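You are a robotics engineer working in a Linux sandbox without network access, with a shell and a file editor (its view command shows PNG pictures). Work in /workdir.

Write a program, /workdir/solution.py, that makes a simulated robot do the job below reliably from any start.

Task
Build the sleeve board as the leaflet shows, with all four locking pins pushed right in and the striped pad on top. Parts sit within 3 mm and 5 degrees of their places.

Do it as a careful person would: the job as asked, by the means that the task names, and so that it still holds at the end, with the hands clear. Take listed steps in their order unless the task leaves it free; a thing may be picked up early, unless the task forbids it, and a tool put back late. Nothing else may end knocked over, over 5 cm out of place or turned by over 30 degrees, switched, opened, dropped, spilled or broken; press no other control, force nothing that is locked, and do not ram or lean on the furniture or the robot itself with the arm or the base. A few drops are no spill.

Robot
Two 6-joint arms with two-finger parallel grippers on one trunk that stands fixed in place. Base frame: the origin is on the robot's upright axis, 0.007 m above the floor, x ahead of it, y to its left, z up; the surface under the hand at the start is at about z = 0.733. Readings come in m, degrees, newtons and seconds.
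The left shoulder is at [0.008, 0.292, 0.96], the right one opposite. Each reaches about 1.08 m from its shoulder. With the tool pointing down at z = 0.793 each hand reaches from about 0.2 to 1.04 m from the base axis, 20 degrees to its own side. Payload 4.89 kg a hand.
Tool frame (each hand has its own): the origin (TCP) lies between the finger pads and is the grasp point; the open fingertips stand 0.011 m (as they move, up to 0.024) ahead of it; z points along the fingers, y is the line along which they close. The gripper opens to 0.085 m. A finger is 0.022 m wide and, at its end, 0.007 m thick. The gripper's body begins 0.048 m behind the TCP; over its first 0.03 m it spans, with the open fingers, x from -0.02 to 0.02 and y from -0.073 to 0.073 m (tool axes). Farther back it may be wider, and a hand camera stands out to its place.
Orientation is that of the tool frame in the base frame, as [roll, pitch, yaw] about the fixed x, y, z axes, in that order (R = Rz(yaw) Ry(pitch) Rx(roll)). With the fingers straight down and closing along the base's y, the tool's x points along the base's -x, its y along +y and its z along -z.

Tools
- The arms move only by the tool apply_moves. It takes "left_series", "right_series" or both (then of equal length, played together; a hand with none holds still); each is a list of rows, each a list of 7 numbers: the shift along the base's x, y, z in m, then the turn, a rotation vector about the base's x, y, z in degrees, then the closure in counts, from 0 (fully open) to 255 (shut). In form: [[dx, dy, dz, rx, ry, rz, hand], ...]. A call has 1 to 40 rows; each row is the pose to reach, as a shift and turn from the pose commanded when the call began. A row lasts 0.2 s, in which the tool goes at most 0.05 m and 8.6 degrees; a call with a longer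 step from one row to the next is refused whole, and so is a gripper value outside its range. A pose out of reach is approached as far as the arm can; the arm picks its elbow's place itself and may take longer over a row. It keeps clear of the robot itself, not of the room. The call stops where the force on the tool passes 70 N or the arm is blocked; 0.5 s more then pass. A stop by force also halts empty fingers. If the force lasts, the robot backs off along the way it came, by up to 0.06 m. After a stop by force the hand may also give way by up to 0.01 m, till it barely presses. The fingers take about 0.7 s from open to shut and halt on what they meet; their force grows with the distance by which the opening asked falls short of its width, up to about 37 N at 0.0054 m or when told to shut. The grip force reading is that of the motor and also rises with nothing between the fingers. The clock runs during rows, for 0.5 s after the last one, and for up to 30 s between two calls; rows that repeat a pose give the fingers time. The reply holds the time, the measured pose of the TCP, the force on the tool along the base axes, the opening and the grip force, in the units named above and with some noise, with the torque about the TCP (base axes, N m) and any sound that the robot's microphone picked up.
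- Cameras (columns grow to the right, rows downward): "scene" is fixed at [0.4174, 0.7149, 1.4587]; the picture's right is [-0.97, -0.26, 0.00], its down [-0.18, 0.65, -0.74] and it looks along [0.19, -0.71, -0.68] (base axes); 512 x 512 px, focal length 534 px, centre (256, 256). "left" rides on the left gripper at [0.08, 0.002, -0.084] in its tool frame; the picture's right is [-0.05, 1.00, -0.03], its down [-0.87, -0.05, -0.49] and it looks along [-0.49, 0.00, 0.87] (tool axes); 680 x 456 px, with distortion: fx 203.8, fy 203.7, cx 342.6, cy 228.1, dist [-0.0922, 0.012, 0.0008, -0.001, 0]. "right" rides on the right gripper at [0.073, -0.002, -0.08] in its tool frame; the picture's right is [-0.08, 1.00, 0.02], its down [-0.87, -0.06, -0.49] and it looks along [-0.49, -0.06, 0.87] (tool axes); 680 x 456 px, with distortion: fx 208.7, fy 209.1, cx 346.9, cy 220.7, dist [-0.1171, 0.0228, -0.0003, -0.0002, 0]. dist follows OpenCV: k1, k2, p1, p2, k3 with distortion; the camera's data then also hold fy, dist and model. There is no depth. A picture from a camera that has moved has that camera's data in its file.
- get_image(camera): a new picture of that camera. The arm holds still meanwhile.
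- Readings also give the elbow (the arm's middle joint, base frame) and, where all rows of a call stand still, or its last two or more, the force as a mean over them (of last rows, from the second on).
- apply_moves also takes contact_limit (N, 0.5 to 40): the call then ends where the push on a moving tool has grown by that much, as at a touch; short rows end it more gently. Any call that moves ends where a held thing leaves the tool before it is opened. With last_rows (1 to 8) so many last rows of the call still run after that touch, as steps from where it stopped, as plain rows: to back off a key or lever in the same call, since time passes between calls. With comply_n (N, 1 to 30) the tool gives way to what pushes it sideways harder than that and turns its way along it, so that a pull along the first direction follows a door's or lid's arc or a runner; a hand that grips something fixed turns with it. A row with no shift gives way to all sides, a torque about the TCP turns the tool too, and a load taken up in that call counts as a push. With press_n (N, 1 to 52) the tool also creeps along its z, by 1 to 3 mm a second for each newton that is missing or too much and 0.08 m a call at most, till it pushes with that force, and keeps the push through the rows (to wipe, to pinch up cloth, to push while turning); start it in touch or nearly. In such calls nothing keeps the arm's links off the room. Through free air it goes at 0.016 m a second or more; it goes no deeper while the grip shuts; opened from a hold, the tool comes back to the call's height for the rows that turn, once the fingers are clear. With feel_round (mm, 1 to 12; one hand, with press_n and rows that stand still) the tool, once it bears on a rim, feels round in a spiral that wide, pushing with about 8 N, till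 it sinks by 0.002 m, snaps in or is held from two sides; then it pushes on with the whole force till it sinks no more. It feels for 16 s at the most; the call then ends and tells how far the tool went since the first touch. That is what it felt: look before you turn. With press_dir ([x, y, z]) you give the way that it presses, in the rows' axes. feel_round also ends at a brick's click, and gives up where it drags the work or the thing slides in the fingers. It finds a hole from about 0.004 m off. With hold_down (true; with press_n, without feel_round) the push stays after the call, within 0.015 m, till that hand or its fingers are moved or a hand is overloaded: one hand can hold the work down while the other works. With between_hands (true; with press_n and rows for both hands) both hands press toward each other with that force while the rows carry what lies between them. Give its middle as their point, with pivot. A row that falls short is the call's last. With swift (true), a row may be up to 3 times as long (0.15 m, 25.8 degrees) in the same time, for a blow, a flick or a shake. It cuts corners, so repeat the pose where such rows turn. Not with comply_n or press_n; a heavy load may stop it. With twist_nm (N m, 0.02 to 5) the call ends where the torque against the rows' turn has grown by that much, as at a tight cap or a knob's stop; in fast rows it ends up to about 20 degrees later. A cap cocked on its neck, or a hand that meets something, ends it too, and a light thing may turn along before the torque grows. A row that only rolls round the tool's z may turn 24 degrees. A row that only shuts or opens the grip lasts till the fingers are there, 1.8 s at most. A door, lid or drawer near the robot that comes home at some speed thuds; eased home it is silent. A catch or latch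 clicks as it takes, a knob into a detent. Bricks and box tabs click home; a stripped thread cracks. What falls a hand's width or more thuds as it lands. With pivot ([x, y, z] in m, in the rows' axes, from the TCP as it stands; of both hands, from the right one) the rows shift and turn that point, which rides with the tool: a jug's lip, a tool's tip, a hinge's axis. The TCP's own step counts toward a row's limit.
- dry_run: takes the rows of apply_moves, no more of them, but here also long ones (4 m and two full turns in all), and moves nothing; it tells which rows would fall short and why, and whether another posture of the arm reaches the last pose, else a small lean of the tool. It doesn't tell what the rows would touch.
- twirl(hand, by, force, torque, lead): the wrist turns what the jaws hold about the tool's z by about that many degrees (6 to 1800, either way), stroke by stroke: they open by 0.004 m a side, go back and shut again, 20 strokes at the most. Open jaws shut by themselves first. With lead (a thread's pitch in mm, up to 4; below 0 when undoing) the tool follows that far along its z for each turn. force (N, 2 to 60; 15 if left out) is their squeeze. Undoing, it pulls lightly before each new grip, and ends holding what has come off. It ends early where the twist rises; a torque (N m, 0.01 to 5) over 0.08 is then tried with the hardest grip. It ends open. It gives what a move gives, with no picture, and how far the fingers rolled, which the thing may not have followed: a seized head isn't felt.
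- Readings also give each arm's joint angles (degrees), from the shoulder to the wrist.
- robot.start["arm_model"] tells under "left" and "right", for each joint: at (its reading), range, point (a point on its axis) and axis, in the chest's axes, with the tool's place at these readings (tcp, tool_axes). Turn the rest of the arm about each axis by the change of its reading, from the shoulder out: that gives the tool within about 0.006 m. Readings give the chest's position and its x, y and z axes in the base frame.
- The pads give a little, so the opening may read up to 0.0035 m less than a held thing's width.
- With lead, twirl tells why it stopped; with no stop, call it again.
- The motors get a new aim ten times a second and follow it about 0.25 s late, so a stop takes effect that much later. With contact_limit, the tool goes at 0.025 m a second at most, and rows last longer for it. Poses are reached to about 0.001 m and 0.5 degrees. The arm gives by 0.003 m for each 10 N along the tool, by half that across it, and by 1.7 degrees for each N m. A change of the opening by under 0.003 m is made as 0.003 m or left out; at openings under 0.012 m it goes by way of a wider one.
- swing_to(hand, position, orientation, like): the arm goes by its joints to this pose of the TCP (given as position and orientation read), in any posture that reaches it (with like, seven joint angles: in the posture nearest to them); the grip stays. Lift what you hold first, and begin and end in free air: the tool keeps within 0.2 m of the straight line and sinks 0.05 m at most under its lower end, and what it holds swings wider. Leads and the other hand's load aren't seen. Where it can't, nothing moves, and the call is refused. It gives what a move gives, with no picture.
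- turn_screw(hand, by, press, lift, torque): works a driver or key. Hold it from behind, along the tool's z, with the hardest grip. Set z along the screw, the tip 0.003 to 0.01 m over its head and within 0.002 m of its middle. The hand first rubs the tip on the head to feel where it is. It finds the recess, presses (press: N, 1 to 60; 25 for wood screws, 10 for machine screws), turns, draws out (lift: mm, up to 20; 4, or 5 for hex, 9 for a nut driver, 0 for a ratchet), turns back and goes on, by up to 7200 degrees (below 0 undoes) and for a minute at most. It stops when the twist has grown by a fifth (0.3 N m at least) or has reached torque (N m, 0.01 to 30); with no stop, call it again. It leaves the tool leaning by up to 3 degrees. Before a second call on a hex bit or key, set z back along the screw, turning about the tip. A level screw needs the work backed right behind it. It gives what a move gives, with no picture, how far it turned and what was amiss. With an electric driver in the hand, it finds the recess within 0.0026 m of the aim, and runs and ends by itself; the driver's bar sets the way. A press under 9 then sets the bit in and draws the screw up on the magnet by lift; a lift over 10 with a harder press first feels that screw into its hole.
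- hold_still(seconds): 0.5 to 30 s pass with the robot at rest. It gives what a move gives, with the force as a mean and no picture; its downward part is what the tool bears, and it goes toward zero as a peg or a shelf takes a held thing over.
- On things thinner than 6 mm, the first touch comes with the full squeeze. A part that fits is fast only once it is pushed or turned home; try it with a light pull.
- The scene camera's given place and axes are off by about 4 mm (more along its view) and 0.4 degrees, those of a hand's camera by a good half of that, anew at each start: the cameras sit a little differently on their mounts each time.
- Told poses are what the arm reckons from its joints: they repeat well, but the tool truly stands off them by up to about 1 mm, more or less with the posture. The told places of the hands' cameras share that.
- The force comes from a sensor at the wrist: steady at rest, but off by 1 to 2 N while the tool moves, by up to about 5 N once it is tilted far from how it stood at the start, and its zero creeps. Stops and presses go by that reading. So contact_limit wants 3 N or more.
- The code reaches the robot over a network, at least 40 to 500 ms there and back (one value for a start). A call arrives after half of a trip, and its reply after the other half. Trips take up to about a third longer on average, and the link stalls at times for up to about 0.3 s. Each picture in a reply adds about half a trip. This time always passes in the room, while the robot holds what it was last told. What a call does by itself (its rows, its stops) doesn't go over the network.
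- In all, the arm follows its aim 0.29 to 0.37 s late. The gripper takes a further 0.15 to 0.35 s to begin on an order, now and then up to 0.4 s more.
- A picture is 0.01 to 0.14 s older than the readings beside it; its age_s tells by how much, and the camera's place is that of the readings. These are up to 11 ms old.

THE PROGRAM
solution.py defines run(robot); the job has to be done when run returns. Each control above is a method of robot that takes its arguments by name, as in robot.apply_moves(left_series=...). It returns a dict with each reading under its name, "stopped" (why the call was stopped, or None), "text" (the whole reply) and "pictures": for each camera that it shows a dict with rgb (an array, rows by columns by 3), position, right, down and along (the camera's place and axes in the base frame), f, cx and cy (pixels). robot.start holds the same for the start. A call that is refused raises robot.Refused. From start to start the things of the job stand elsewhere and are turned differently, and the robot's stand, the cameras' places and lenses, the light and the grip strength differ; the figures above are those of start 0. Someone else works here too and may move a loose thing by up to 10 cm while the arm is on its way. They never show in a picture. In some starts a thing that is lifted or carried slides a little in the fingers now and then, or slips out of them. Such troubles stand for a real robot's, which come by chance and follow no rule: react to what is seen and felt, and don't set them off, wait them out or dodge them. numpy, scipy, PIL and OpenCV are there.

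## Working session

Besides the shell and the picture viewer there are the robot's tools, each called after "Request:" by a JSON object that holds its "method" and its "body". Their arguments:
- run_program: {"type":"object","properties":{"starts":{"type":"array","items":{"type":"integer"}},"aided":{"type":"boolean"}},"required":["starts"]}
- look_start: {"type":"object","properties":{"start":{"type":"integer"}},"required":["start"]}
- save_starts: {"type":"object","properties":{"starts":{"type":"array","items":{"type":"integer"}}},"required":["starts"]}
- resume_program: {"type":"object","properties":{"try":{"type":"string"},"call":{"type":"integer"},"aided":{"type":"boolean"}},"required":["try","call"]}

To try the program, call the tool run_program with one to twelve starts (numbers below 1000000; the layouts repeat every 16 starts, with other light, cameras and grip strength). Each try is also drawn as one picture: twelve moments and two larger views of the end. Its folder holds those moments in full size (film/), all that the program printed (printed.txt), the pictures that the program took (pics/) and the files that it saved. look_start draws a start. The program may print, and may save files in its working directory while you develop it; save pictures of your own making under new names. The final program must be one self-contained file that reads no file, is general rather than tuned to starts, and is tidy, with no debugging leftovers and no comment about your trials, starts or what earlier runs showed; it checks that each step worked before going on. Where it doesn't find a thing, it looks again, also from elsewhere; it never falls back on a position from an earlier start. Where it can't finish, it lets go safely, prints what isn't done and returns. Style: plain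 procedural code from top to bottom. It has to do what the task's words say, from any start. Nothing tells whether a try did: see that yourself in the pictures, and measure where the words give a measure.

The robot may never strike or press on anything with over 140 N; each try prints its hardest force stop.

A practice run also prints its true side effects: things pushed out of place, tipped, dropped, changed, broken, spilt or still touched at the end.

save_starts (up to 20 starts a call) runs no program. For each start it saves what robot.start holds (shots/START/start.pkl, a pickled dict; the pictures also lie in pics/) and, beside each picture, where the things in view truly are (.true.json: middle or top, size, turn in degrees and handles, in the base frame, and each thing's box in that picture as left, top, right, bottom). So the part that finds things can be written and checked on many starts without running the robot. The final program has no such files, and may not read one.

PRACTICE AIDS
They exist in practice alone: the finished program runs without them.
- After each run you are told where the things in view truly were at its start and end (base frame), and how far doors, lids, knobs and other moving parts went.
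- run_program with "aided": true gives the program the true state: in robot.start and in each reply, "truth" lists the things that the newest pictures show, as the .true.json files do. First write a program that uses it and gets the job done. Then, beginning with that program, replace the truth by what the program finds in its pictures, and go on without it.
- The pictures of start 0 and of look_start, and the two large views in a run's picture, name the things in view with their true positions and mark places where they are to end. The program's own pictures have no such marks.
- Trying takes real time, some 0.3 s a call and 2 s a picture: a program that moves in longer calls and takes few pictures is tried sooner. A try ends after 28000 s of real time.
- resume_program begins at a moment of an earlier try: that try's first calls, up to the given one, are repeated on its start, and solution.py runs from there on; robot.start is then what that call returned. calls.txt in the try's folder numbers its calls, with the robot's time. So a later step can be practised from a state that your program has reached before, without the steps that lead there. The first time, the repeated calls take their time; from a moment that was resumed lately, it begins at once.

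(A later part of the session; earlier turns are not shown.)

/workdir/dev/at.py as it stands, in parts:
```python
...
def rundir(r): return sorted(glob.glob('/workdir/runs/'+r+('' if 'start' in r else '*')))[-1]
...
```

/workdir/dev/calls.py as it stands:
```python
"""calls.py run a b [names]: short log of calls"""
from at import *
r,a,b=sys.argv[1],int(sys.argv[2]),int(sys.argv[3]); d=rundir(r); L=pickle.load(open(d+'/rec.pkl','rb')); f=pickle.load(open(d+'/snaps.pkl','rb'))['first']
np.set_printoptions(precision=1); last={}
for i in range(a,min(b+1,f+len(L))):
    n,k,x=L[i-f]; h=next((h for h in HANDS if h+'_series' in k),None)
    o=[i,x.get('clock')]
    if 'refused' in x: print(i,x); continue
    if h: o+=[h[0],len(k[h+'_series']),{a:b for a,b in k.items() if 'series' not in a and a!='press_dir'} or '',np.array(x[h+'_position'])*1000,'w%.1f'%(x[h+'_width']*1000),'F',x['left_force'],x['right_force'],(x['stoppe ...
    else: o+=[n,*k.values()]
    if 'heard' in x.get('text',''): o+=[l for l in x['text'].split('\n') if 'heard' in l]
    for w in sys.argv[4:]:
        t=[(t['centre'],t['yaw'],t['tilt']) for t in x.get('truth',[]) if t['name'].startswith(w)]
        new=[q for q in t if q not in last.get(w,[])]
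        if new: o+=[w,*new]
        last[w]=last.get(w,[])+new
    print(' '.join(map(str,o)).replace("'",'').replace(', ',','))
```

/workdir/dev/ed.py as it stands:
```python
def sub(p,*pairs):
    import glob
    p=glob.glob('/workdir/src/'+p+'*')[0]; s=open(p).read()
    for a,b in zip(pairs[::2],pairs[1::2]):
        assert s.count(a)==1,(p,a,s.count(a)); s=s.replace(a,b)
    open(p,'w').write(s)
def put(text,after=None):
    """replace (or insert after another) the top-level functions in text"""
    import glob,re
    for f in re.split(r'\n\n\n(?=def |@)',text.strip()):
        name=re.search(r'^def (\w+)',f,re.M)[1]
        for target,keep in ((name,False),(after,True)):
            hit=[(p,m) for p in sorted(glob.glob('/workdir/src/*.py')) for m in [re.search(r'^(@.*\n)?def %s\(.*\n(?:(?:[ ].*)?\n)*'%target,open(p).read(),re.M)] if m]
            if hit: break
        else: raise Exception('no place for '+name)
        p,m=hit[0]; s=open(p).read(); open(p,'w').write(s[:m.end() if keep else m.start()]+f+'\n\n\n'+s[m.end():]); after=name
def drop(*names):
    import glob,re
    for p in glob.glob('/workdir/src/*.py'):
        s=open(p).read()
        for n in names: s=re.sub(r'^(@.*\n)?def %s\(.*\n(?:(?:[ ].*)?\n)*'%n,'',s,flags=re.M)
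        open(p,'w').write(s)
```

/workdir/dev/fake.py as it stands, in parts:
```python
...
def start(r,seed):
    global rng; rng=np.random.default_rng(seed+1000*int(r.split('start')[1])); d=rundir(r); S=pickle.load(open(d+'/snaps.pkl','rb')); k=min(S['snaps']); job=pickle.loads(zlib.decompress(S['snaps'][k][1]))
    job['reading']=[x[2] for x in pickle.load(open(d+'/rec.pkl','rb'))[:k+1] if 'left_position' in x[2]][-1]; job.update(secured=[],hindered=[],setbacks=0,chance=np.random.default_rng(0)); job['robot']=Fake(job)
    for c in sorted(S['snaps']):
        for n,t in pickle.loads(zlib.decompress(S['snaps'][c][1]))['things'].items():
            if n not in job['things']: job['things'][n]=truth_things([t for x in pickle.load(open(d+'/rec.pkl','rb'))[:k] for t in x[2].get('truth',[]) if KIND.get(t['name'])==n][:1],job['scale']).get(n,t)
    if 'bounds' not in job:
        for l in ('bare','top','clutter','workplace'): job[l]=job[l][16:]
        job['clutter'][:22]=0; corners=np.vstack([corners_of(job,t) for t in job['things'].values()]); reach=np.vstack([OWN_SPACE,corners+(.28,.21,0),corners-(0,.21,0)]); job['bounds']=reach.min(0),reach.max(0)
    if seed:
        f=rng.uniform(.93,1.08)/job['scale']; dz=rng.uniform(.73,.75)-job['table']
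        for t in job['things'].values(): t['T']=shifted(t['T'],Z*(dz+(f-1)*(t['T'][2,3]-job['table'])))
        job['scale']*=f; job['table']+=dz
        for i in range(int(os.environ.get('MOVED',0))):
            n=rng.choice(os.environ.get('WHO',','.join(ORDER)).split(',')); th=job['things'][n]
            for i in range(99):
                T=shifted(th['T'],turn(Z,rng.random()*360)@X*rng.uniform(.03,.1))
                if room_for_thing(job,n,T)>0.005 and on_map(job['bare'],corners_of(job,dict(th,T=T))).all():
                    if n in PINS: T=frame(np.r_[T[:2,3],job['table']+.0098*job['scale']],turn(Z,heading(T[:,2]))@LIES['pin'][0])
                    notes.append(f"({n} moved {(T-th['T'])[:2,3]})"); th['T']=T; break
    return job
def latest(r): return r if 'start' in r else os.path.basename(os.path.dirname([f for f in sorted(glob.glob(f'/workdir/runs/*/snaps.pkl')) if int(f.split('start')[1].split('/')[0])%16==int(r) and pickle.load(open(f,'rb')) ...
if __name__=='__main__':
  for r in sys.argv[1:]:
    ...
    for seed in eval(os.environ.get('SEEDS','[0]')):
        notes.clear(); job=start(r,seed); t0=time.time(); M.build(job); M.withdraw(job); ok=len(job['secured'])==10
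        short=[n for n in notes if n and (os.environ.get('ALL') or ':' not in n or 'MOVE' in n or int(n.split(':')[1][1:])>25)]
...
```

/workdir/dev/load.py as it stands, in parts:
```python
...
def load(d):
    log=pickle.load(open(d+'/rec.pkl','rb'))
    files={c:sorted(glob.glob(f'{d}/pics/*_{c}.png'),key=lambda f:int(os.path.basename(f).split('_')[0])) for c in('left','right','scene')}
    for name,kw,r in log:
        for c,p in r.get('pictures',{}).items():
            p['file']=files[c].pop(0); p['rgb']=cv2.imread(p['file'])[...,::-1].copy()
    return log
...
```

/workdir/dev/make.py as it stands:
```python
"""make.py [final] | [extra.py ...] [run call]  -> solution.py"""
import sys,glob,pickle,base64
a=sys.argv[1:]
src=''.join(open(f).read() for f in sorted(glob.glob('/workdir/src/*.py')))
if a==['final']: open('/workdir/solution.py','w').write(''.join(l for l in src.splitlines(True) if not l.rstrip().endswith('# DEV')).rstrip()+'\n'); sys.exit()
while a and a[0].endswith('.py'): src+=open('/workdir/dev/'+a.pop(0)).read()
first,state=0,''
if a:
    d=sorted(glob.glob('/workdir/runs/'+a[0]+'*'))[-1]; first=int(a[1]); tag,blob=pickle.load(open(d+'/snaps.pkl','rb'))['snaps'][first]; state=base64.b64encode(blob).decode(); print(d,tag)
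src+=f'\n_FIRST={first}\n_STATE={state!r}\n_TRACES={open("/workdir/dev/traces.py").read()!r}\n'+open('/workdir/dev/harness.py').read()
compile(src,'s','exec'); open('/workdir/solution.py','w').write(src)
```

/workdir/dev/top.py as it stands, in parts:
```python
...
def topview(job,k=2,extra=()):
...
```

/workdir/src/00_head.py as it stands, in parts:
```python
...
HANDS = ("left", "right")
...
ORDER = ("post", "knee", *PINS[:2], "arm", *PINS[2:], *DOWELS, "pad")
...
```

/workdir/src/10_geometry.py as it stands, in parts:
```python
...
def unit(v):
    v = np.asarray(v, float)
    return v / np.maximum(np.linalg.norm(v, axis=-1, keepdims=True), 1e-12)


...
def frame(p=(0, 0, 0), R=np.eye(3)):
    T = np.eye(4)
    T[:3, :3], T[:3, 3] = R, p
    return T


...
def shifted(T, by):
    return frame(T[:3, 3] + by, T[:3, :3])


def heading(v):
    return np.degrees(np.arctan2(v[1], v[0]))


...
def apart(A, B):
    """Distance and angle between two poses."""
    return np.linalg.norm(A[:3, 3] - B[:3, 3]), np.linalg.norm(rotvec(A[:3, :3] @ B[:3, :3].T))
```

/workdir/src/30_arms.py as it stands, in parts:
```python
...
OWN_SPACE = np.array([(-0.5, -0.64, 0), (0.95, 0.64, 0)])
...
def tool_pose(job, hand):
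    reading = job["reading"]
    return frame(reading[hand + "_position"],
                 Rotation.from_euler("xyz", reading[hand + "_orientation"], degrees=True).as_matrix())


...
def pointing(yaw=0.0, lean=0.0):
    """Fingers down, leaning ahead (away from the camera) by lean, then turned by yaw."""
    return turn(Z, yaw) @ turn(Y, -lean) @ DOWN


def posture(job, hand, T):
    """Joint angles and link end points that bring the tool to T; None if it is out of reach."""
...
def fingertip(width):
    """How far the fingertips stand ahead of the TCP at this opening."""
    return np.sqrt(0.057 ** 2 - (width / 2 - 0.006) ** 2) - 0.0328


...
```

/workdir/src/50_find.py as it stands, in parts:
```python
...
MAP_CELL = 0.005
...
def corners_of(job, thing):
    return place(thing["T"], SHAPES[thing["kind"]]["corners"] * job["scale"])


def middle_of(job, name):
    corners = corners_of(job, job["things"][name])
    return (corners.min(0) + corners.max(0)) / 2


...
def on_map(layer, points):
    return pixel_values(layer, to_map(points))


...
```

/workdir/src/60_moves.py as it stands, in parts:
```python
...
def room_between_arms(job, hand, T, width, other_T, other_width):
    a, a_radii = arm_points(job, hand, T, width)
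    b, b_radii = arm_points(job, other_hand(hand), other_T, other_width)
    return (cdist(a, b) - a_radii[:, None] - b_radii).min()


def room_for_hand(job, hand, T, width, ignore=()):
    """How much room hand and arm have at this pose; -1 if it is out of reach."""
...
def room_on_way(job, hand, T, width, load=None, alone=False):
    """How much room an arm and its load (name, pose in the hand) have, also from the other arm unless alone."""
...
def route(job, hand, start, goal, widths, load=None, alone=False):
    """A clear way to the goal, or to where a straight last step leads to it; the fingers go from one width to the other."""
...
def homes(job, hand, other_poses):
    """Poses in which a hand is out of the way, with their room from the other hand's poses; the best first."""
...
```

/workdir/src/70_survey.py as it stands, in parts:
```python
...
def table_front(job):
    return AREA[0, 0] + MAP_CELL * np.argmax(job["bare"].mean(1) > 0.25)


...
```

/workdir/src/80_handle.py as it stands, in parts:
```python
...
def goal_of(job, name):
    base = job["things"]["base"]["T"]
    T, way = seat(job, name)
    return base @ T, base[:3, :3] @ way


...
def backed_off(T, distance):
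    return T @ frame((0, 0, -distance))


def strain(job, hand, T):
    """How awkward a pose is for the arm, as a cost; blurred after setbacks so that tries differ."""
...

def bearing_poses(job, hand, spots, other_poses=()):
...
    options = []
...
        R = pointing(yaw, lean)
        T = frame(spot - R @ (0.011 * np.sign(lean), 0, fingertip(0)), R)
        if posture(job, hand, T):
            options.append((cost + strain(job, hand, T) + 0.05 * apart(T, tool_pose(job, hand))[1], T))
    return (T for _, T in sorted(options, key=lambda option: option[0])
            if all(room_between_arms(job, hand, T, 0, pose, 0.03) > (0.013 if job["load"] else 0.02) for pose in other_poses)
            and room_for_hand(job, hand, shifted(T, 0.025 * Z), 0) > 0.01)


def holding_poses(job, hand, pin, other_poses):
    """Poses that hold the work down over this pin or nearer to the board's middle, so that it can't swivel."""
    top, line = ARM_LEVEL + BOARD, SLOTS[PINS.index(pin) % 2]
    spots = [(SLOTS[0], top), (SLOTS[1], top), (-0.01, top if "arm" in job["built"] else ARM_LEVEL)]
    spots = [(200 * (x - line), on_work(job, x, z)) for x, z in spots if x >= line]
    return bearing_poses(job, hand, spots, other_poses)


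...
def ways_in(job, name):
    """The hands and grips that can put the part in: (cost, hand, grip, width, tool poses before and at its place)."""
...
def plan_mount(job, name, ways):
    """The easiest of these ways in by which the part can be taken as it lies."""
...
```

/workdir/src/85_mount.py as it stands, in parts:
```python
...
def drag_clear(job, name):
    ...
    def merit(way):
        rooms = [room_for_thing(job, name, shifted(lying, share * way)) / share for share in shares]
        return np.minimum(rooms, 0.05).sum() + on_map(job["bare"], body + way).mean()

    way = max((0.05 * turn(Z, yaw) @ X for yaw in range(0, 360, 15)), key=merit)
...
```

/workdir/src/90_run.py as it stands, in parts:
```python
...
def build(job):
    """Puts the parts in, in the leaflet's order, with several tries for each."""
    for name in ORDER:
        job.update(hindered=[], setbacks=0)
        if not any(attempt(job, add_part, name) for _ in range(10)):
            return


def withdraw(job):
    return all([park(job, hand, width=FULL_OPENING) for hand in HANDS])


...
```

```bash
cd /workdir/dev; ./tr 031_start57 | sed -n '/^111 move/,/secure pin 2 ->/p'; ./tr 031_start131 | sed -n '/^197 found pin/,/^220/p;/^367 found/,/^375/p'; python3 calls.py 031_start131 203 213
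```

```text
111 move pin 2 right [ 1. -0. -0.] [ 492.1 -266.1 741. ]
113 refit pin 2 1 [(0.88)] [-0. 0.2 0.3] [0.4 0. 0. ]
116 width 0.006389 0.006 [0.7 0.3 0.4]
121 held pin 2 2 [80.5 76.1 69.7 75.1 75.6] [ 0.4 -0.2 -0. ] [ 0.1 -0.1 -0.1]
125 mount pin 2 -> None
125 >> mount pin 2
125 plan right [ 1. -0. 0.2]
128 refit pin 2 1 [(0.93)] [-0. -0.4 0.1] [0. 0. 0.]
131 width 0.01704 0.0164 [0. 0.1 0.1]
136 held pin 2 2 [74.2 65.7 62.3 70.6 68.7] [0.9 0.1 0.8] [ 0.1 -1. 0. ]
136 refit base 2 [(0.85), (0.8)] [0.1 0.5 0. ] [-0. 0. 0.2]
140 bear left [-5.9 6.3 50.8] 0.7093 15
140 at [ 0.3 -68.7 0.9] F [-0.1 -0.9 -0.4] ['press_n', 'press_dir', 'hold_down'] 
141 at [ 0.4 -35.1 -0.6] F [ 1. -4.3 -1. ] ['contact_limit'] 
142 at [ 0.4 -35.1 -0.6] F [ 1.2 -4.3 -1.2] ['contact_limit'] 
143 at [ 0.4 -35.1 -0.6] F [ 1.1 -4.4 -1.1] ['contact_limit'] 
149 brace left [ 2.9 1.9 -1. ] [ 0. -17.4 -98.5 -6.4 6.3 3.6]
149 at [ 0.2 -33.9 -0.5] F [-0.2 -4. -0.4] [] 
150 at [-0.3 8.8 -0.5] F [ -1.2 -26.1 2.8] ['contact_limit'] 
154 at [-0.1 3.1 -0.5] F [ 0. -8.8 -1.8] [] 
157 mount pin 2 -> None
157 >> secure pin 2
159 refit base 2 [(0.9)] [-0.9 0.1 -0. ] [-0. 0. 0.4]
159 out pin 2 [100. -0.3 90. -0.3]
159 secure pin 2 -> None
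197 found pin 3 3 [ 717.2 -258.9 749. ] [-57. -0. -5.4]
197 plan right [1. 0. 0.1]
200 refit pin 3 1 [(0.85), (0.85)] [-0. 0.4 0.3] [0.5 0. 0.1]
203 width 0.01513 0.0148 [-0.3 -0.2 0.2]
208 held pin 3 2 [78.3 69.6 63.6 65.3 70.4] [ 0.5 0. -0.3] [-0. -0.3 0. ]
208 refit arm 2 [(0.95)] [-1.3 -0.3 0. ] [-0. 0. -0.2]
209 SETBACK the left hand couldn't bear on the work
214 >> mount pin 3
220 refit arm 3 [(0.95)] [-0.1 0.1 0. ] [ 0. -0. 0.2]
367 found pad 3 [778.4 5.9 750.1] [-0. -0. 57.3]
367 plan left [-0.4 -0. -0.9]
369 SETBACK the left hand found no way
369 >> mount pad
369 plan right [-0.4 -0. -0.9]
372 refit pad 1 [(0.99)] [-0.6 -0.1 -0. ] [-0. -0. 0.]
375 width 0.04948 0.0501 [ 0.4 -1.1 0. ]
203 603.2 r 1  [ 686.2 -258.6  767.9] w14.8 F [-0.3,0.5,-0.2] [-0.3,-0.2,0.2] 
204 605.5 r 4 {contact_limit: 8} [ 686.1 -258.8  797.4] w14.8 F [0.1,0.5,-0.2] [-0.2,0.0,-0.2] 
205 612.0 r 26  [582.7 130.6 869.9] w14.4 F [-0.2,0.4,-0.2] [-0.4,0.1,0.2] 
206 616.5 l 17  [655.9 243.2 968.7] w85.2 F [-2.0,1.6,-2.7] [0.0,-0.3,-0.3] 
207 None get_image left
208 None get_image right
209 620.5 r 3 {contact_limit: 8} [598.4 131.4 869.9] w14.4 F [-2.0,1.5,-2.9] [-0.4,-0.4,-0.5] 
210 631.4 l 17  [ 360.   420.  1040.9] w85.2 F [-0.1,0.7,-0.1] [-0.6,0.0,-0.2] 
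211 638.7 r 28  [ 883.7 -226.   805.4] w14.4 F [0.2,0.8,-0.2] [-0.2,0.0,0.4] 
212 644.0 r 40 {contact_limit: 4} [ 883.7 -226.1  767.6] w14.4 F [0.2,0.8,-0.2] [-0.3,-0.2,1.2] stopped in row 22 (rig
213 645.5 r 1  [ 883.7 -226.1  767.7] w28.9 F [0.2,0.6,-0.3] [-0.1,0.0,0.4] 
```

```bash
cd /workdir/dev; python3 calls.py 031_start57 136 156 "base board"; python3 - <<'E'
import pickle
L=pickle.load(open('/workdir/runs/031_start57/rec.pkl','rb'))
for i in (141,142): print(L[i][2]['text'][:900]); print(len(L[i][1]['right_series']),L[i][1]['right_series'][-1])
L=pickle.load(open('/workdir/runs/031_start131/rec.pkl','rb'))
for i in (368,369): print(L[i][2]['text'][:300])
E
python3 calls.py 031_start131 365 370
```

```text
136 None get_image right base board ([0.635,-0.065,0.743],-81.0,0)
137 360.7 r 3 {contact_limit: 8} [493.  -22.8 762.4] w16.4 F [-2.1,0.7,2.6] [-0.7,0.1,-0.2] 
138 365.3 l 17  [632.5 -49.6 901.2] w0.0 F [0.2,-0.1,0.4] [-0.8,-0.4,-0.2] 
139 367.3 l 4 {contact_limit: 5} [632.4 -49.5 873.7] w0.0 F [-0.3,0.6,0.5] [-0.7,-0.2,-0.3] 
140 369.3 l 6 {press_n: 50,hold_down: True} [632.3 -49.5 871.7] w0.0 F [-5.9,6.3,50.8] [-0.9,0.0,-0.4] 
141 373.8 r 39 {contact_limit: 9} [525.6 -18.  761.8] w16.4 F [-4.1,5.5,50.6] [-4.1,-1.7,-1.0] 
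142 375.0 r 24 {contact_limit: 12} [525.6 -18.  761.8] w16.4 F [-4.1,5.3,50.3] [-4.1,-1.9,-1.2] 
143 376.2 r 24 {contact_limit: 15} [525.6 -18.  761.8] w16.4 F [-4.2,5.1,50.4] [-4.2,-1.8,-1.1] 
144 377.5 l 3  [631.  -48.7 872.3] w0.0 F [3.0,-3.4,12.2] [-4.2,0.2,-0.1]  base board ([0.635,-0.064,0.743],-81.0,0)
145 378.9 l 3  [630.6 -47.4 872.3] w0.0 F [0.1,-1.2,2.4] [-3.5,0.8,-0.7] 
146 380.4 l 4  [630.2 -47.2 901.7] w0.0 F [-0.6,-0.2,0.2] [-1.8,0.6,-0.7]  base board ([0.636,-0.064,0.743],-81.0,0)
147 385.4 l 20  [693.8   9.7 794.9] w14.0 F [-0.4,0.8,0.3] [-1.9,0.4,-0.8] 
148 387.6 l 4 {contact_limit: 5} [688.9   8.8 765.7] w14.0 F [0.2,0.5,0.2] [-1.6,0.5,-0.7] 
149 388.9 l 3  [687.8   8.5 765.9] w14.0 F [2.9,1.9,-1.0] [-4.0,-0.4,-0.4] 
150 394.7 r 25 {contact_limit: 40} [568.8 -10.4 761.9] w16.4 F [23.5,4.2,-3.4] [-26.0,-3.0,2.8]  base board ([0.643,-0.063,0.743],-80.0,0)
151 396.1 r 3  [567.  -11.2 761.5] w16.4 F [19.0,3.3,-2.6] [-19.1,-1.7,0.4]  base board ([0.642,-0.063,0.743],-80.0,0)
152 397.4 r 3  [565.4 -11.3 761.8] w16.4 F [15.0,3.5,-1.0] [-14.7,-2.3,-0.1]  base board ([0.64,-0.063,0.743],-80.0,0)
153 398.8 r 3  [564.2 -11.8 761.9] w16.4 F [12.3,2.8,-0.5] [-11.8,-1.2,-1.1]  base board ([0.639,-0.064,0.743],-80.0,0)
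154 400.2 r 3  [563.2 -11.5 761.9] w16.4 F [9.6,2.6,0.1] [-8.7,-1.4,-1.8]  base board ([0.638,-0.064,0.743],-81.0,0)
155 401.5 r 1  [564.2 -11.9 762. ] w30.8 F [6.5,2.7,0.5] [-5.6,-2.0,-0.3] 
156 403.1 r 4  [558.9 -12.3 807.3] w44.8 F [1.5,0.6,1.5] [-0.8,-0.1,0.2]  base board ([0.634,-0.064,0.743],-80.0,0)
clock: 373.8
left_position: [0.6328, -0.0497, 0.8717]
left_orientation: [179.1, -14.5, 90.1]
left_force: [-4.1, 5.5, 50.6]
left_still pressing with: 50
left_ft_torque: [-0.16, 0.08, 0.0]
left_width: 0.0
left_grasp_force: 75.9
left_joint angles: [33.0, 45.4, 0.0, 65.7, 103.7, 102.6, -56.2]
left_elbow: [0.3098, 0.2489, 1.259]
right_position: [0.5256, -0.018, 0.7618]
right_orientation: [180.0, 9.4, -171.0]
right_force: [-4.1, -1.7, -1.0]
right_ft_torque: [-0.05, -0.07, -0.11]
right_width: 0.0164
right_grasp_force: 85.7
right_joint angles: [29.4, 35.2, 0.0, 110.1, 154.0, 93.2, 20.2]
right_elbow: [0.27, -0.293, 1.307]
right hand out of reach, approached as far as the arm can: row 19 (row 19: the arm would meet the other arm; short by 0.003 m and 0.0 degrees)
right joints allow a turn about the tool's z of: [150.0, -190.0]
chest position: [-0.0007, 0.0002, 0.9601]
chest axes: [[1.0, 0.0, 0.001
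39 [0.07673043990417083, 0.012340404232953017, 8.16578471507512e-10, 0.0, 0.0, 0.0, 255.0]
clock: 375.0
left_position: [0.6328, -0.0497, 0.8717]
left_orientation: [179.1, -14.5, 90.1]
left_force: [-4.1, 5.3, 50.3]
left_still pressing with: 50
left_ft_torque: [-0.11, 0.07, 0.01]
left_width: 0.0
left_grasp_force: 75.4
left_joint angles: [33.0, 45.4, 0.0, 65.7, 103.7, 102.6, -56.2]
left_elbow: [0.3098, 0.2489, 1.259]
right_position: [0.5256, -0.018, 0.7618]
right_orientation: [180.0, 9.4, -171.0]
right_force: [-4.1, -1.9, -1.2]
right_ft_torque: [-0.03, -0.07, -0.1]
right_width: 0.0164
right_grasp_force: 85.9
right_joint angles: [29.4, 35.2, 0.0, 110.1, 154.0, 93.2, 20.2]
right_elbow: [0.27, -0.293, 1.307]
right hand out of reach, approached as far as the arm can: row 2 (row 2: the arm would meet the other arm; short by 0.004 m and 0.0 degrees)
right joints allow a turn about the tool's z of: [150.0, -190.0]
chest position: [-0.0007, 0.0002, 0.9601]
chest axes: [[1.0, 0.0, 0.0012]
24 [0.04649856921409745, 0.007478272522255101, 4.948457199560607e-10, 0.0, 0.0, 0.0, 255.0]
clock: 1097.0
left_position: [0.3599, 0.42, 1.0407]
left_orientation: [-179.6, -0.1, 179.6]
left_force: [0.0, 0.0, 0.3]
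left_ft_torque: [0.02, 0.0, -0.03]
left_width: 0.0
left_grasp_force: 74.3
left_joint angles: [-26.9, -31.4, 0.0, 127.2, 95.5, 89.7, -27.2]
left_elbow: [-0.1342, 0.3139, 1.3229]
rig
clock: 1101.4
left_position: [0.3598, 0.4201, 1.0407]
left_orientation: [-179.6, -0.1, 179.6]
left_force: [0.1, -0.1, 0.2]
left_mean force: [0.1, -0.01, 0.26]
left_ft_torque: [0.03, 0.01, -0.03]
left_width: 0.058
left_grasp_force: 0.2
left_joint angles: [-26.9, -31.4, 0.0, 127.2, 95.5, 89.7, -27.2]

365 None get_image right
366 1078.9 r 15  [742.4 -37.9 932.7] w84.8 F [0.0,0.1,0.2] [-0.3,-0.6,0.0] 
367 None get_image right
368 1097.0 r 15  [ 360.  -420.1 1040.1] w84.8 F [0.0,0.0,0.3] [-0.1,-0.2,-0.1] 
369 1101.4 l 1  [ 359.8  420.1 1040.7] w58.0 F [0.1,-0.1,0.2] [-0.3,0.1,-0.1] 
370 1113.0 r 28  [886.6 -13.5 808.7] w58.0 F [0.2,0.1,-0.1] [0.4,-0.9,-0.2] 
```

```bash
cd /workdir/dev; export OPENBLAS_NUM_THREADS=1; cat at.py | head -30; python3 - <<'E'
from fake import *
d=rundir('031_start131'); S=pickle.load(open(d+'/snaps.pkl','rb')); L=pickle.load(open(d+'/rec.pkl','rb'))
job=pickle.loads(zlib.decompress(S['snaps'][214][1])); job['reading']=L[209][2]; job['hindered']=[]; job['setbacks']=1
c=[c for c in S['cases'] if c[1]==[207,208]][-1]; job.update(c[0]); job['aim']={h:tool_pose(job,h) for h in HANDS}
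R=tool_pose(job,'right'); g,way=goal_of(job,'pin 3'); put=shifted(R,way+.004*unit(way))
P=list(holding_poses(job,'left','pin 3',[R,put])); print(len(P))
for T in P[:10]:
    G=shifted(T,.03*Z); print(T[:3,3],T[:3,2],[round(room_between_arms(job,'left',T,0,p,.03),3) for p in (R,put)],[round(room_on_way(job,'left',G,w),3) for w in (0,.085)],[bool(route(job,'left',job['aim']['left'],G,(w,0))) for w in (.085,0)])
job=pickle.loads(zlib.decompress(S['snaps'][369][1])); job['reading']=L[369][2]; job['hindered']=[];job['setbacks']=1
for i in range(3):
  p=plan_mount(job,'pad',ways_in(job,'pad')); G=backed_off(job['things']['pad']['T']@p['grip'],.045); h=p['hand']
  print(h,G[:3].T.ravel(),posture(job,h,G)[0],room_on_way(job,h,G,.058),room_on_way(job,h,G,.058,alone=True),bool(route(job,h,job['aim'][h],G,(.058,.058))))
E
```

```text
from t1 import *
import t1, zlib
t1.say=say=lambda *a: print(*a)
t1._snap=lambda *a: None
def diff(A,B):
    D=inverse(A)@B; return '%s %s'%(D[:3,3]*1000,rotvec(D[:3,:3]))
t1.diff=diff
_c={}
def rundir(r): return sorted(glob.glob('/workdir/runs/'+r+('' if 'start' in r else '*')))[-1]
def getlog(r):
    d=rundir(r)
    if d not in _c: _c.clear(); _c[d]=(load(d),pickle.load(open(d+'/snaps.pkl','rb')))
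    return _c[d]
def snap(r,call):
    L,S=getlog(r); k=max(c for c in S['snaps'] if c<=call); job=pickle.loads(zlib.decompress(S['snaps'][k][1]))
    job['reading']=[x[2] for x in L[:k-S['first']+1] if 'left_position' in x[2]][-1]
    job.setdefault('chance',np.random.default_rng(0)); job.setdefault('setbacks',0)
    if 'tints' not in job:
        j0=pickle.loads(zlib.decompress(S['snaps'][min(S['snaps'])][1])); j0['tints']=job['tints']={}
        for c in piccalls(r)[:24]: view_at(r,j0,c)
    return job
def view_at(r,job,call):
    L,S=getlog(r); i=call-S['first']; job['reading']=[x[2] for x in L[:i+1] if 'left_position' in x[2]][-1]
    for h,(n,ih) in job['load'].items(): job['things'][n]['T']=tool_pose(job,h)@ih
    (c,p),=L[i][2]['pictures'].items(); v=make_view(job,c,p); v['truth']=L[i][2].get('truth'); return v
def piccalls(r,a=0,b=9999):
    L,S=getlog(r); return [i+S['first'] for i,x in enumerate(L) if x[0]=='get_image' and a<=i+S['first']<=b]
def zoom(job,v,point,half=40,k=6,names=None,plain=False):
    px=project(job,v,np.array(point))[0]; u0,v0=np.rint(px).astype(int)-half
    M=np.float32([[k,0,-k*u0+(k-1)/2],[0,k,-k*v0+(k-1)/2]]); im=cv2.warpAffine(v['lens']['rgb'][...,::-1].copy(),M,(2*half*k,)*2,flags=cv2.INTER_CUBIC)
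4
[0.7  0.04 0.89] [-0.68 -0.18 -0.71] [np.float64(0.032), np.float64(0.023)] [np.float64(0.029), np.float64(0.029)] [False, False]
[0.7  0.04 0.89] [-0.68 -0.18 -0.71] [np.float64(0.032), np.float64(0.021)] [np.float64(0.029), np.float64(0.029)] [False, False]
[ 0.7  -0.    0.89] [-0.61 -0.35 -0.71] [np.float64(0.048), np.float64(0.018)] [np.float64(0.03), np.float64(0.039)] [False, False]
[ 0.7  -0.    0.89] [-0.61 -0.35 -0.71] [np.float64(0.048), np.float64(0.018)] [np.float64(0.03), np.float64(0.039)] [False, False]
left [ 0.01  0.91  0.42  1.   -0.01 -0.    0.    0.42 -0.91  0.78 -0.01  0.81] [ 28.19  69.63  29.06  86.5  111.99 -60.01] 0.0036282187779761296 0.0036282187779761296 False
left [ 0.01  0.91  0.42  1.   -0.01 -0.    0.    0.42 -0.91  0.78 -0.01  0.81] [ 28.19  69.63  29.06  86.5  111.99 -60.01] 0.0036282187779761296 0.0036282187779761296 False
left [ 0.01  0.91  0.42  1.   -0.01 -0.    0.    0.42 -0.91  0.78 -0.01  0.81] [ 28.19  69.63  29.06  86.5  111.99 -60.01] 0.0036282187779761296 0.0036282187779761296 False
```

```bash
cd /workdir/dev; export OPENBLAS_NUM_THREADS=1; python3 - <<'E'
from fake import *
d=rundir('031_start131'); S=pickle.load(open(d+'/snaps.pkl','rb')); L=pickle.load(open(d+'/rec.pkl','rb'))
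job=pickle.loads(zlib.decompress(S['snaps'][214][1])); job['reading']=L[209][2]; job['hindered']=[]; job['setbacks']=1
c=[c for c in S['cases'] if c[1]==[207,208]][-1]; job.update(c[0]); job['aim']={h:tool_pose(job,h) for h in HANDS}
R=tool_pose(job,'right'); g,way=goal_of(job,'pin 3'); put=shifted(R,way+.004*unit(way))
P=list(holding_poses(job,'left','pin 3',[R,put])); print(len(P))
for T in P[:10]:
    G=shifted(T,.03*Z); print(posture(job,'left',G)[0],[bool(route(job,'left',H,G,(.085,0))) for _,H in homes(job,'left',[R])])
print(posture(job,'left',job['aim']['left'])[0],[bool(route(job,'left',job['aim']['left'],H,(.085,0))) for _,H in homes(job,'left',[R])])
E
./tr 031_start131 | sed -n '/^220 found pin/,/secure pin 3 ->/p'
```

```text
4
[  13.65   69.87   13.25   41.85   70.18 -158.87] [False, False, False, False]
[13.65 69.87 13.25 41.85 70.18 21.13] [False, False, False, False]
[  14.25   60.79   32.41   57.59   60.43 -145.44] [False, False, False, False]
[14.25 60.79 32.41 57.59 60.43 34.56] [False, False, False, False]
[ -11.53   23.05   93.75   97.05   49.05 -118.62] [True, True, True, True]
220 found pin 3 3 [ 903.4 -205.6 749. ] [-57. -0. -5.4]
220 plan right [1. 0. 0.1]
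222 refit pin 3 1 [(0.76), (0.67)] [ 0.1 0.1 -0.5] [-0.1 -0. -0. ]
225 width 0.01513 0.0144 [-0.3 0.4 0.3]
230 held pin 3 2 [71. 70.4 62.1 67.8 67.9] [-1.2 -0. -0.2] [0. 0.7 0. ]
230 refit arm 2 [(0.94)] [-0. -0.2 0. ] [-0. 0. -0.2]
234 bear left [ 2.7 0.2 49.3] 0.03555 45
234 at [ 0.4 -61.2 0.9] F [ 0.2 -0.1 -0.5] ['press_n', 'press_dir', 'hold_down'] 
235 at [-0.2 -0.8 0.5] F [-0.2 -3.2 0.3] ['contact_limit'] CONTACT
239 mount pin 3 -> None
239 >> secure pin 3
241 refit arm 2 [(0.92)] [-0.1 -0.5 0. ] [ 0. -0. 0.2]
241 out pin 3 [100. 0.4 90. 0.4]
241 secure pin 3 -> None
```

```bash
cd /workdir/dev; export OPENBLAS_NUM_THREADS=1; python3 - <<'E'
from ed import *
put('''
def bearing_poses(job, hand, spots, other_poses=()):
    """Poses that set the shut fingertips on one of these spots (cost, point), the best first."""
    options = []
    for (cost, spot), yaw, lean in itertools.product(spots, range(0, 360, 15), range(-45, 46, 15)):
        R = pointing(yaw, lean)
        T = frame(spot - R @ (0.011 * np.sign(lean), 0, fingertip(0)), R)
        if posture(job, hand, T):
            options.append((cost + strain(job, hand, T) + 0.05 * apart(T, tool_pose(job, hand))[1], T))
    tight = []
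    for _, T in sorted(options, key=lambda option: option[0]):
        room = min([1] + [room_between_arms(job, hand, T, 0, pose, 0.03) for pose in other_poses])
        if room > 0.013 and room_for_hand(job, hand, shifted(T, 0.025 * Z), 0) > 0.01:
            if room > 0.02:
                yield T
            elif job["load"]:
                tight.append(T)
    yield from tight
''')
E
(WHO=base MOVED=1 SEEDS="[1,2]" timeout 570 python3 fake.py 0 1 2 3 4 5 6 7 > /tmp/f1.txt 2>&1 &  WHO=base MOVED=1 SEEDS="[1,2]" timeout 570 python3 fake.py 8 9 10 11 12 13 14 15 > /tmp/f2.txt 2>&1; wait); cat /tmp/f1.txt /tmp/f2.txt
```

```text
48 1 OK 34s y-0.64 x0.25 (base moved [ 0.01 -0.03]); noside dowel 2
48 2 OK 35s y-0.64 x0.25 (base moved [0.01 0.04])
1 1 OK 41s y-0.55 x0.18 (base moved [-0.03 -0.03]); MOVE ke:l45
1 2 OK 39s y-0.60 x0.15 (base moved [0.01 0.04]); MOVE ke:l45
66 1 OK 37s y-0.60 x0.20 (base moved [-0.04  0.02]); MOVE ke:l45; noside knee; pd:l35
66 2 OK 37s y-0.60 x0.20 (base moved [ 0.01 -0.03]); MOVE ke:l45; noside knee; pd:l35
131 1 OK 79s y-0.63 x0.25 (base moved [0.03 0.03]); MOVE ke:l30; the left hand found no way; the right hand found no way; the left hand found no way; the right hand found no way
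131 2 OK 27s y-0.63 x0.20 (base moved [-0.02  0.05]); MOVE ke:l30
4 1 OK 31s y-0.60 x0.20 (base moved [-0.02  0.03]); MOVE pd:l45
4 2 OK 39s y-0.60 x0.20 (base moved [-0.06 -0.01]); MOVE pd:l45
5 1 OK 32s y-0.58 x0.05 (base moved [ 0.01 -0.07]); MOVE ke:l30
5 2 OK 28s y-0.58 x0.09 (base moved [-0.    0.04]); MOVE ke:l30; MOVE ke:l45
2006 1 OK 21s y-0.61 x0.20 (base moved [ 0.05 -0.02]); MOVE ke:l30
2006 2 OK 20s y-0.61 x0.20 (base moved [ 0.04 -0.01]); MOVE ke:l30
55 1 OK 43s y-0.55 x0.25 (base moved [ 0.03 -0.04]); MOVE pd:r0
120 1 OK 31s y-0.60 x0.17 (base moved [-0.04  0.07])
120 2 OK 30s y-0.60 x0.16 (base moved [-0.05  0.03])
57 1 OK 28s y-0.65 x0.20 (base moved [ 0.01 -0.04])
57 2 OK 28s y-0.65 x0.25 (base moved [-0.05 -0.02]); noside dowel 2
42 1 OK 30s y-0.62 x0.13 (base moved [0.02 0.05])
```

```bash
cd /workdir/dev; export OPENBLAS_NUM_THREADS=1; cat > /tmp/dbg.py <<'E'
import sys; sys.path.insert(0,'/workdir/dev')
from fake import *
import cProfile,pstats,signal
job=start(latest(sys.argv[1]),int(sys.argv[2]))
def h(*a): raise KeyboardInterrupt
signal.signal(signal.SIGALRM,h); signal.alarm(150)
pr=cProfile.Profile(); pr.enable()
try: M.build(job)
except KeyboardInterrupt: pass
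pr.disable(); print(notes); pstats.Stats(pr).sort_stats('cumtime').print_stats(18)
cv2.imwrite('/workdir/v/a%s.png'%sys.argv[1],topview(job,3))
E
(WHO=base MOVED=1 python3 /tmp/dbg.py 10 2 > /tmp/f1.txt 2>&1 & WHO=base MOVED=1 python3 /tmp/dbg.py 3 1 > /tmp/f2.txt 2>&1; wait); cut -c1-600 /tmp/f1.txt | grep -v '^$'; head -1 /tmp/f2.txt
```

```text
['(base moved [-0.04  0.06])', 'pt:l0', 'ke:l14']
         40214704 function calls (40213381 primitive calls) in 150.009 seconds
   Ordered by: cumulative time
   List reduced from 335 to 18 due to restriction <18>
   ncalls  tottime  percall  cumtime  percall filename:lineno(function)
        1    0.000    0.000  150.009  150.009 <string>:2074(build)
    166/3    0.001    0.000  150.009   50.003 {built-in method builtins.any}
        5    0.000    0.000  150.008   30.002 <string>:2078(<genexpr>)
        3    0.000    0.000  150.008   50.003 <string>:2053(attempt)
        3    0.000    0.000  150.008   50.003 <string>:2065(add_part)
        3    0.001    0.000  150.008   50.003 <string>:2019(mount)
        1    0.010    0.010  143.059  143.059 <string>:1678(plan_move)
       21    0.033    0.002  130.410    6.210 <string>:1585(plan_mount)
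      184    0.025    0.000  125.753    0.683 <string>:1595(<genexpr>)
      184    1.839    0.010  125.728    0.683 <string>:1523(bearing_poses)
   118213   15.439    0.000   87.079    0.001 <string>:1015(room_between_arms)
   236802    2.223    0.000   46.117    0.000 <string>:990(arm_points)
   422736   32.323    0.000   43.464    0.000 <string>:236(posture)
   118228   22.531    0.000   22.531    0.000 {built-in method scipy.spatial._distance_pybind.cdist_euclidean}
    10940    0.199    0.000   15.185    0.001 <string>:1021(room_for_hand)
    18415    2.024    0.000   14.456    0.001 <string>:999(room_around)
    77018    1.328    0.000   11.860    0.000 <string>:1496(strain)
['(base moved [0.03 0.03])', 'pt:l0', 'MOVE ke:l30', 'ke:l14', 'p1:r15', 'p2:r15', 'am:l25', 'p3:r15', 'p4:r15', 'd1:r5', 'd2:r15', 'pd:l0', 'the left hand found no way', 'pd:r5', 'the right hand found no way', 'pd:l0', 'the left hand found no way', 'pd:r5', 'the right hand found no way', 'pd:l5']
```

View /workdir/v/a10.png

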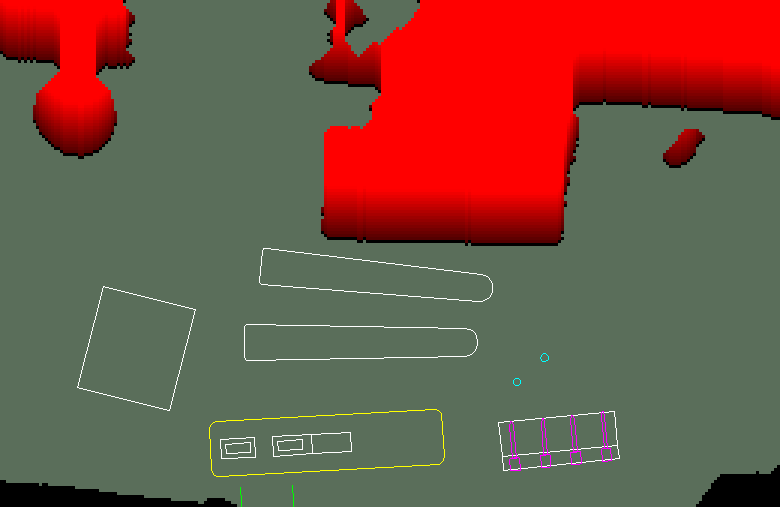

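```bash
cd /workdir/dev; export OPENBLAS_NUM_THREADS=1; python3 - <<'E'
from fake import *
for r in range(16):
    job=start(latest(str(r)),0); th=job['things']
    print(r,'front %.2f'%table_front(job),' '.join('%s %s %d'%(n[:5],middle_of(job,n)[:2],heading(th[n]['T'][:,0])) for n in ('base','arm','pad')),' '.join('%s %s'%(n[0]+n[-1],middle_of(job,n)[:2]) for n in ('post','knee','rest','dowel 1','dowel 2') if n in th))
E
```

```text
0 front 0.44 base [ 0.63 -0.07] -86 arm [ 0.75 -0.07] -92 pad [ 0.86 -0.1 ] -86 pt [0.52 0.05] ke [0.56 0.29] rt [ 0.73 -0.43] d1 [ 0.54 -0.1 ] d2 [ 0.5  -0.27]
1 front 0.30 base [0.47 0.06] -106 arm [0.69 0.04] -96 pad [0.62 0.12] -94 pt [0.45 0.3 ] ke [0.82 0.33] rt [ 0.44 -0.29] d1 [ 0.62 -0.23] d2 [ 0.67 -0.3 ]
2 front 0.55 base [ 0.74 -0.  ] -79 arm [ 0.87 -0.02] -87 pad [0.95 0.04] -89 pt [0.65 0.24] ke [0.75 0.57] rt [ 0.71 -0.35] d1 [ 0.86 -0.4 ] d2 [ 0.83 -0.36]
3 front 0.52 base [ 0.69 -0.02] -95 arm [0.95 0.05] 91 pad [0.83 0.02] -88 pt [0.88 0.3 ] ke [0.56 0.29] rt [ 0.72 -0.39] d1 [ 0.69 -0.23] d2 [ 1.01 -0.16]
4 front 0.57 base [0.75 0.05] -87 arm [0.87 0.08] -91 pad [ 0.98 -0.05] -78 pt [0.65 0.35] ke [0.94 0.52] rt [ 0.72 -0.26] d1 [ 0.86 -0.28] d2 [ 0.81 -0.43]
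5 front 0.25 base [0.41 0.06] -92 arm [0.52 0.08] -88 pad [0.61 0.05] -84 pt [0.34 0.34] ke [0.58 0.32] rt [ 0.54 -0.29] d1 [ 0.33 -0.22] d2 [0.3  0.03]
6 front 0.51 base [ 0.64 -0.04] -95 arm [0.8  0.04] -86 pad [ 0.9  -0.02] -85 pt [0.89 0.22] ke [0.93 0.37] rt [ 0.75 -0.36] d1 [ 0.6  -0.28] d2 [ 0.93 -0.32]
7 front 0.43 base [0.62 0.04] -80 arm [0.84 0.02] 90 pad [0.75 0.03] 94 pt [0.8 0.3] ke [0.48 0.36] rt [ 0.72 -0.32] d1 [ 0.59 -0.22] d2 [ 0.51 -0.28]
8 front 0.42 base [0.56 0.07] 83 arm [0.71 0.07] -80 pad [0.8  0.06] -87 pt [0.9  0.31] ke [0.46 0.34] rt [ 0.66 -0.34] d1 [ 0.56 -0.21] d2 [ 0.88 -0.27]
9 front 0.43 base [ 0.63 -0.07] -80 arm [ 0.73 -0.02] -86 pad [ 0.84 -0.03] -96 pt [0.51 0.12] ke [0.68 0.35] rt [ 0.55 -0.42] d1 [ 0.51 -0.18] d2 [ 0.68 -0.36]
10 front 0.22 base [0.4  0.04] -86 arm [0.53 0.04] -89 pad [0.64 0.02] -95 pt [0.33 0.41] ke [0.62 0.3 ] rt [ 0.36 -0.28] d1 [ 0.5  -0.26] d2 [ 0.46 -0.22]
11 front 0.39 base [ 0.54 -0.08] -96 arm [ 0.68 -0.12] -114 pad [ 0.78 -0.13] -109 pt [0.55 0.28] ke [0.77 0.33] rt [ 0.49 -0.41] d1 [ 0.64 -0.38] d2 [ 0.68 -0.37]
12 front 0.38 base [ 0.59 -0.1 ] -81 arm [ 0.72 -0.1 ] -92 pad [ 0.8  -0.11] -93 pt [0.81 0.18] ke [0.51 0.24] rt [ 0.51 -0.48] d1 [ 0.49 -0.31] d2 [ 0.82 -0.42]
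13 front 0.42 base [0.59 0.04] -97 arm [0.82 0.03] 85 pad [0.73 0.02] -87 pt [0.48 0.11] ke [0.76 0.39] rt [ 0.64 -0.37] d1 [ 0.8 -0.3] d2 [ 0.55 -0.41]
14 front 0.50 base [ 0.67 -0.02] -85 arm [ 0.77 -0.02] -86 pad [ 0.89 -0.04] -85 pt [0.87 0.29] ke [0.54 0.29] rt [ 0.71 -0.37] d1 [ 0.8  -0.46] d2 [ 0.88 -0.28]
15 front 0.45 base [ 0.64 -0.03] -104 arm [ 0.84 -0.08] -95 pad [ 0.74 -0.08] -101 pt [0.87 0.26] ke [0.81 0.4 ] rt [ 0.69 -0.44] d1 [ 0.61 -0.27] d2 [ 0.83 -0.35]
```

```bash
cd /workdir/dev; export OPENBLAS_NUM_THREADS=1; python3 - <<'E'
s=open('fake.py').read()
s=s.replace('''        for i in range(int(os.environ.get('MOVED',0))):''','''        if os.environ.get('SHIFT'):
            lo,hi=eval(os.environ['SHIFT']); far=max(np.linalg.norm(middle_of(job,n)[:2]) for n in job['things'] if n in ORDER)
            k=int(min(rng.uniform(lo,hi)-table_front(job),1.08-far)/MAP_CELL); j=int(rng.integers(-6,7)); by=MAP_CELL*np.array([k,j,0])
            for t in job['things'].values(): t['T']=shifted(t['T'],by)
            for l in ('bare','top','clutter','workplace'): job[l]=ndimage.shift(job[l],(k,j),order=0,mode='nearest')
            job['bare']&=np.arange(len(job['bare']))[:,None]>=k
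            corners=np.vstack([corners_of(job,t) for t in job['things'].values()]); reach=np.vstack([OWN_SPACE,corners+(.28,.21,0),corners-(0,.21,0)]); job['bounds']=reach.min(0),reach.max(0)
            notes.append('(base %s)'%middle_of(job,'base')[:2])
        for i in range(int(os.environ.get('MOVED',0))):''')
s=s.replace('''t0=time.time(); M.build(job); M.withdraw(job); ok=''','''t0=time.time(); signal.alarm(int(os.environ.get('LIMIT',150)))
        try: M.build(job); M.withdraw(job)
        except KeyboardInterrupt: notes.append('TIMEOUT after '+job['built'][-1])
        signal.alarm(0); ok=''')
s=s.replace('''if __name__=='__main__':''','''import signal
def _alarm(*a): raise KeyboardInterrupt
signal.signal(signal.SIGALRM,_alarm)
if __name__=='__main__':''')
open('fake.py','w').write(s)
E
(SHIFT="(.21,.58)" SEEDS="[1,2,3]" python3 fake.py 0 1 2 3 4 5 6 7 > /tmp/f1.txt 2>&1 &  SHIFT="(.21,.58)" SEEDS="[1,2,3]" python3 fake.py 8 9 10 11 12 13 14 15 > /tmp/f2.txt 2>&1; wait); cat /tmp/f1.txt /tmp/f2.txt
```

```text
Still running in the background as job /tmp/bash_jobs.1000/efbcbcddbbdc (pid 24113).
```

```bash
cat /tmp/f1.txt /tmp/f2.txt | sed 's/MOVE ke:l[0-9]*/Mk/g' | cut -c1-220
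```

```text
48 1 OK 30s y-0.65 x0.19 (base [ 0.57 -0.09]); noside dowel 2
48 2 OK 32s y-0.64 x0.23 (base [ 0.61 -0.07]); noside dowel 2
48 3 OK 39s y-0.64 x0.14 (base [ 0.5  -0.09]); noside dowel 2
1 1 OK 32s y-0.60 x0.18 (base [0.45 0.07]); Mk
1 2 OK 30s y-0.56 x0.25 (base [0.66 0.06]); Mk; noside knee
1 3 OK 32s y-0.60 x0.21 (base [0.56 0.08]); Mk; noside knee
66 1 OK 32s y-0.56 x0.18 (base [0.56 0.02]); Mk; noside knee
66 2 OK 36s y-0.55 x0.08 (base [0.47 0.02]); Mk; noside knee
66 3 OK 36s y-0.58 x0.10 (base [ 0.49 -0.03]); Mk
131 1 OK 42s y-0.63 x0.20 (base [ 0.62 -0.03]); Mk
131 2 OK 47s y-0.61 x0.20 (base [0.71 0.01]); Mk; am:l40; noside arm
131 3 OK 29s y-0.61 x0.25 (base [ 0.63 -0.  ]); Mk
4 1 OK 26s y-0.59 x0.17 (base [0.52 0.08])
4 2 OK 28s y-0.59 x0.06 (base [0.43 0.04])
4 3 OK 28s y-0.60 x0.14 (base [0.45 0.02])
5 1 OK 70s y-0.57 x0.03 (base [0.39 0.06]); Mk; the left hand couldn't bear on the work x2
5 2 OK 28s y-0.58 x0.17 (base [0.46 0.06]); Mk; Mk
5 3 OK 30s y-0.60 x0.19 (base [0.55 0.04]); Mk; Mk
2006 1 OK 26s y-0.61 x0.20 (base [ 0.69 -0.03]); Mk; noside knee; pd:l40
2006 2 OK 32s y-0.59 x0.20 (base [ 0.7  -0.01]); Mk; pd:l45
2006 3 OK 33s y-0.59 x0.20 (base [ 0.68 -0.01]); Mk; noside knee
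55 1 OK 53s y-0.58 x0.20 (base [0.74 0.02]); no hand can take arm x6; am:l30; the left hand found no way
55 2 OK 32s y-0.55 x0.20 (base [0.57 0.06])
55 3 OK 32s y-0.55 x0.17 (base [0.51 0.04])
120 1 OK 46s y-0.59 x0.13 (base [0.48 0.07]); MOVE am:l0
120 2 OK 28s y-0.60 x0.20 (base [0.68 0.07]); MOVE am:l0
120 3 OK 29s y-0.56 x0.09 (base [0.44 0.1 ]); MOVE am:l0
57 1 OK 26s y-0.65 x0.25 (base [ 0.7  -0.05])
57 2 OK 34s y-0.61 x0.17 (base [ 0.51 -0.05])
57 3 OK 25s y-0.65 x0.25 (base [ 0.72 -0.04])
42 1 OK 24s y-0.55 x0.15 (base [0.45 0.05])
42 2 OK 25s y-0.60 x0.11 (base [0.4  0.05])
42 3 OK 23s y-0.56 x0.25 (base [0.68 0.02])
1003 1 OK 21s y-0.59 x0.16 (base [ 0.51 -0.11])
1003 2 OK 28s y-0.60 x0.21 (base [ 0.56 -0.11])
1003 3 OK 45s y-0.60 x0.06 (base [ 0.41 -0.09])
60 1 OK 33s y-0.65 x0.20 (base [ 0.74 -0.11]); pt:l45; noside dowel 2
60 2 OK 30s y-0.65 x0.20 (base [ 0.7  -0.12]); noside dowel 2
60 3 OK 45s y-0.60 x0.13 (base [ 0.43 -0.07])
109 1 OK 29s y-0.56 x0.07 (base [0.42 0.07])
109 2 OK 31s y-0.58 x0.05 (base [0.4  0.04])
109 3 OK 25s y-0.57 x0.21 (base [0.56 0.07])
110 1 OK 29s y-0.65 x0.25 (base [ 0.66 -0.05]); Mk
110 2 OK 40s y-0.61 x0.08 (base [ 0.4  -0.03]); Mk
110 3 OK 36s y-0.62 x0.25 (base [ 0.68 -0.02]); Mk
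111 1 OK 34s y-0.65 x0.16 (base [ 0.53 -0.06])
111 2 OK 37s y-0.66 x0.25 (base [ 0.74 -0.03]); MOVE pt:l15
111 3 OK 36s y-0.67 x0.25 (base [ 0.75 -0.04]); MOVE pt:l15; noside post
```

```bash
cd /workdir/dev; python3 - <<'E'
from ed import *
sub('85','''        return np.minimum(rooms, 0.05).sum() + on_map(job["bare"], body + way).mean()
''','''        far_out = max(np.linalg.norm((top + way)[:2]) - 0.75, 0)
        return np.minimum(rooms, 0.05).sum() + on_map(job["bare"], body + way).mean() - far_out
''')
E
python3 make.py
```

```text
(no output)
```

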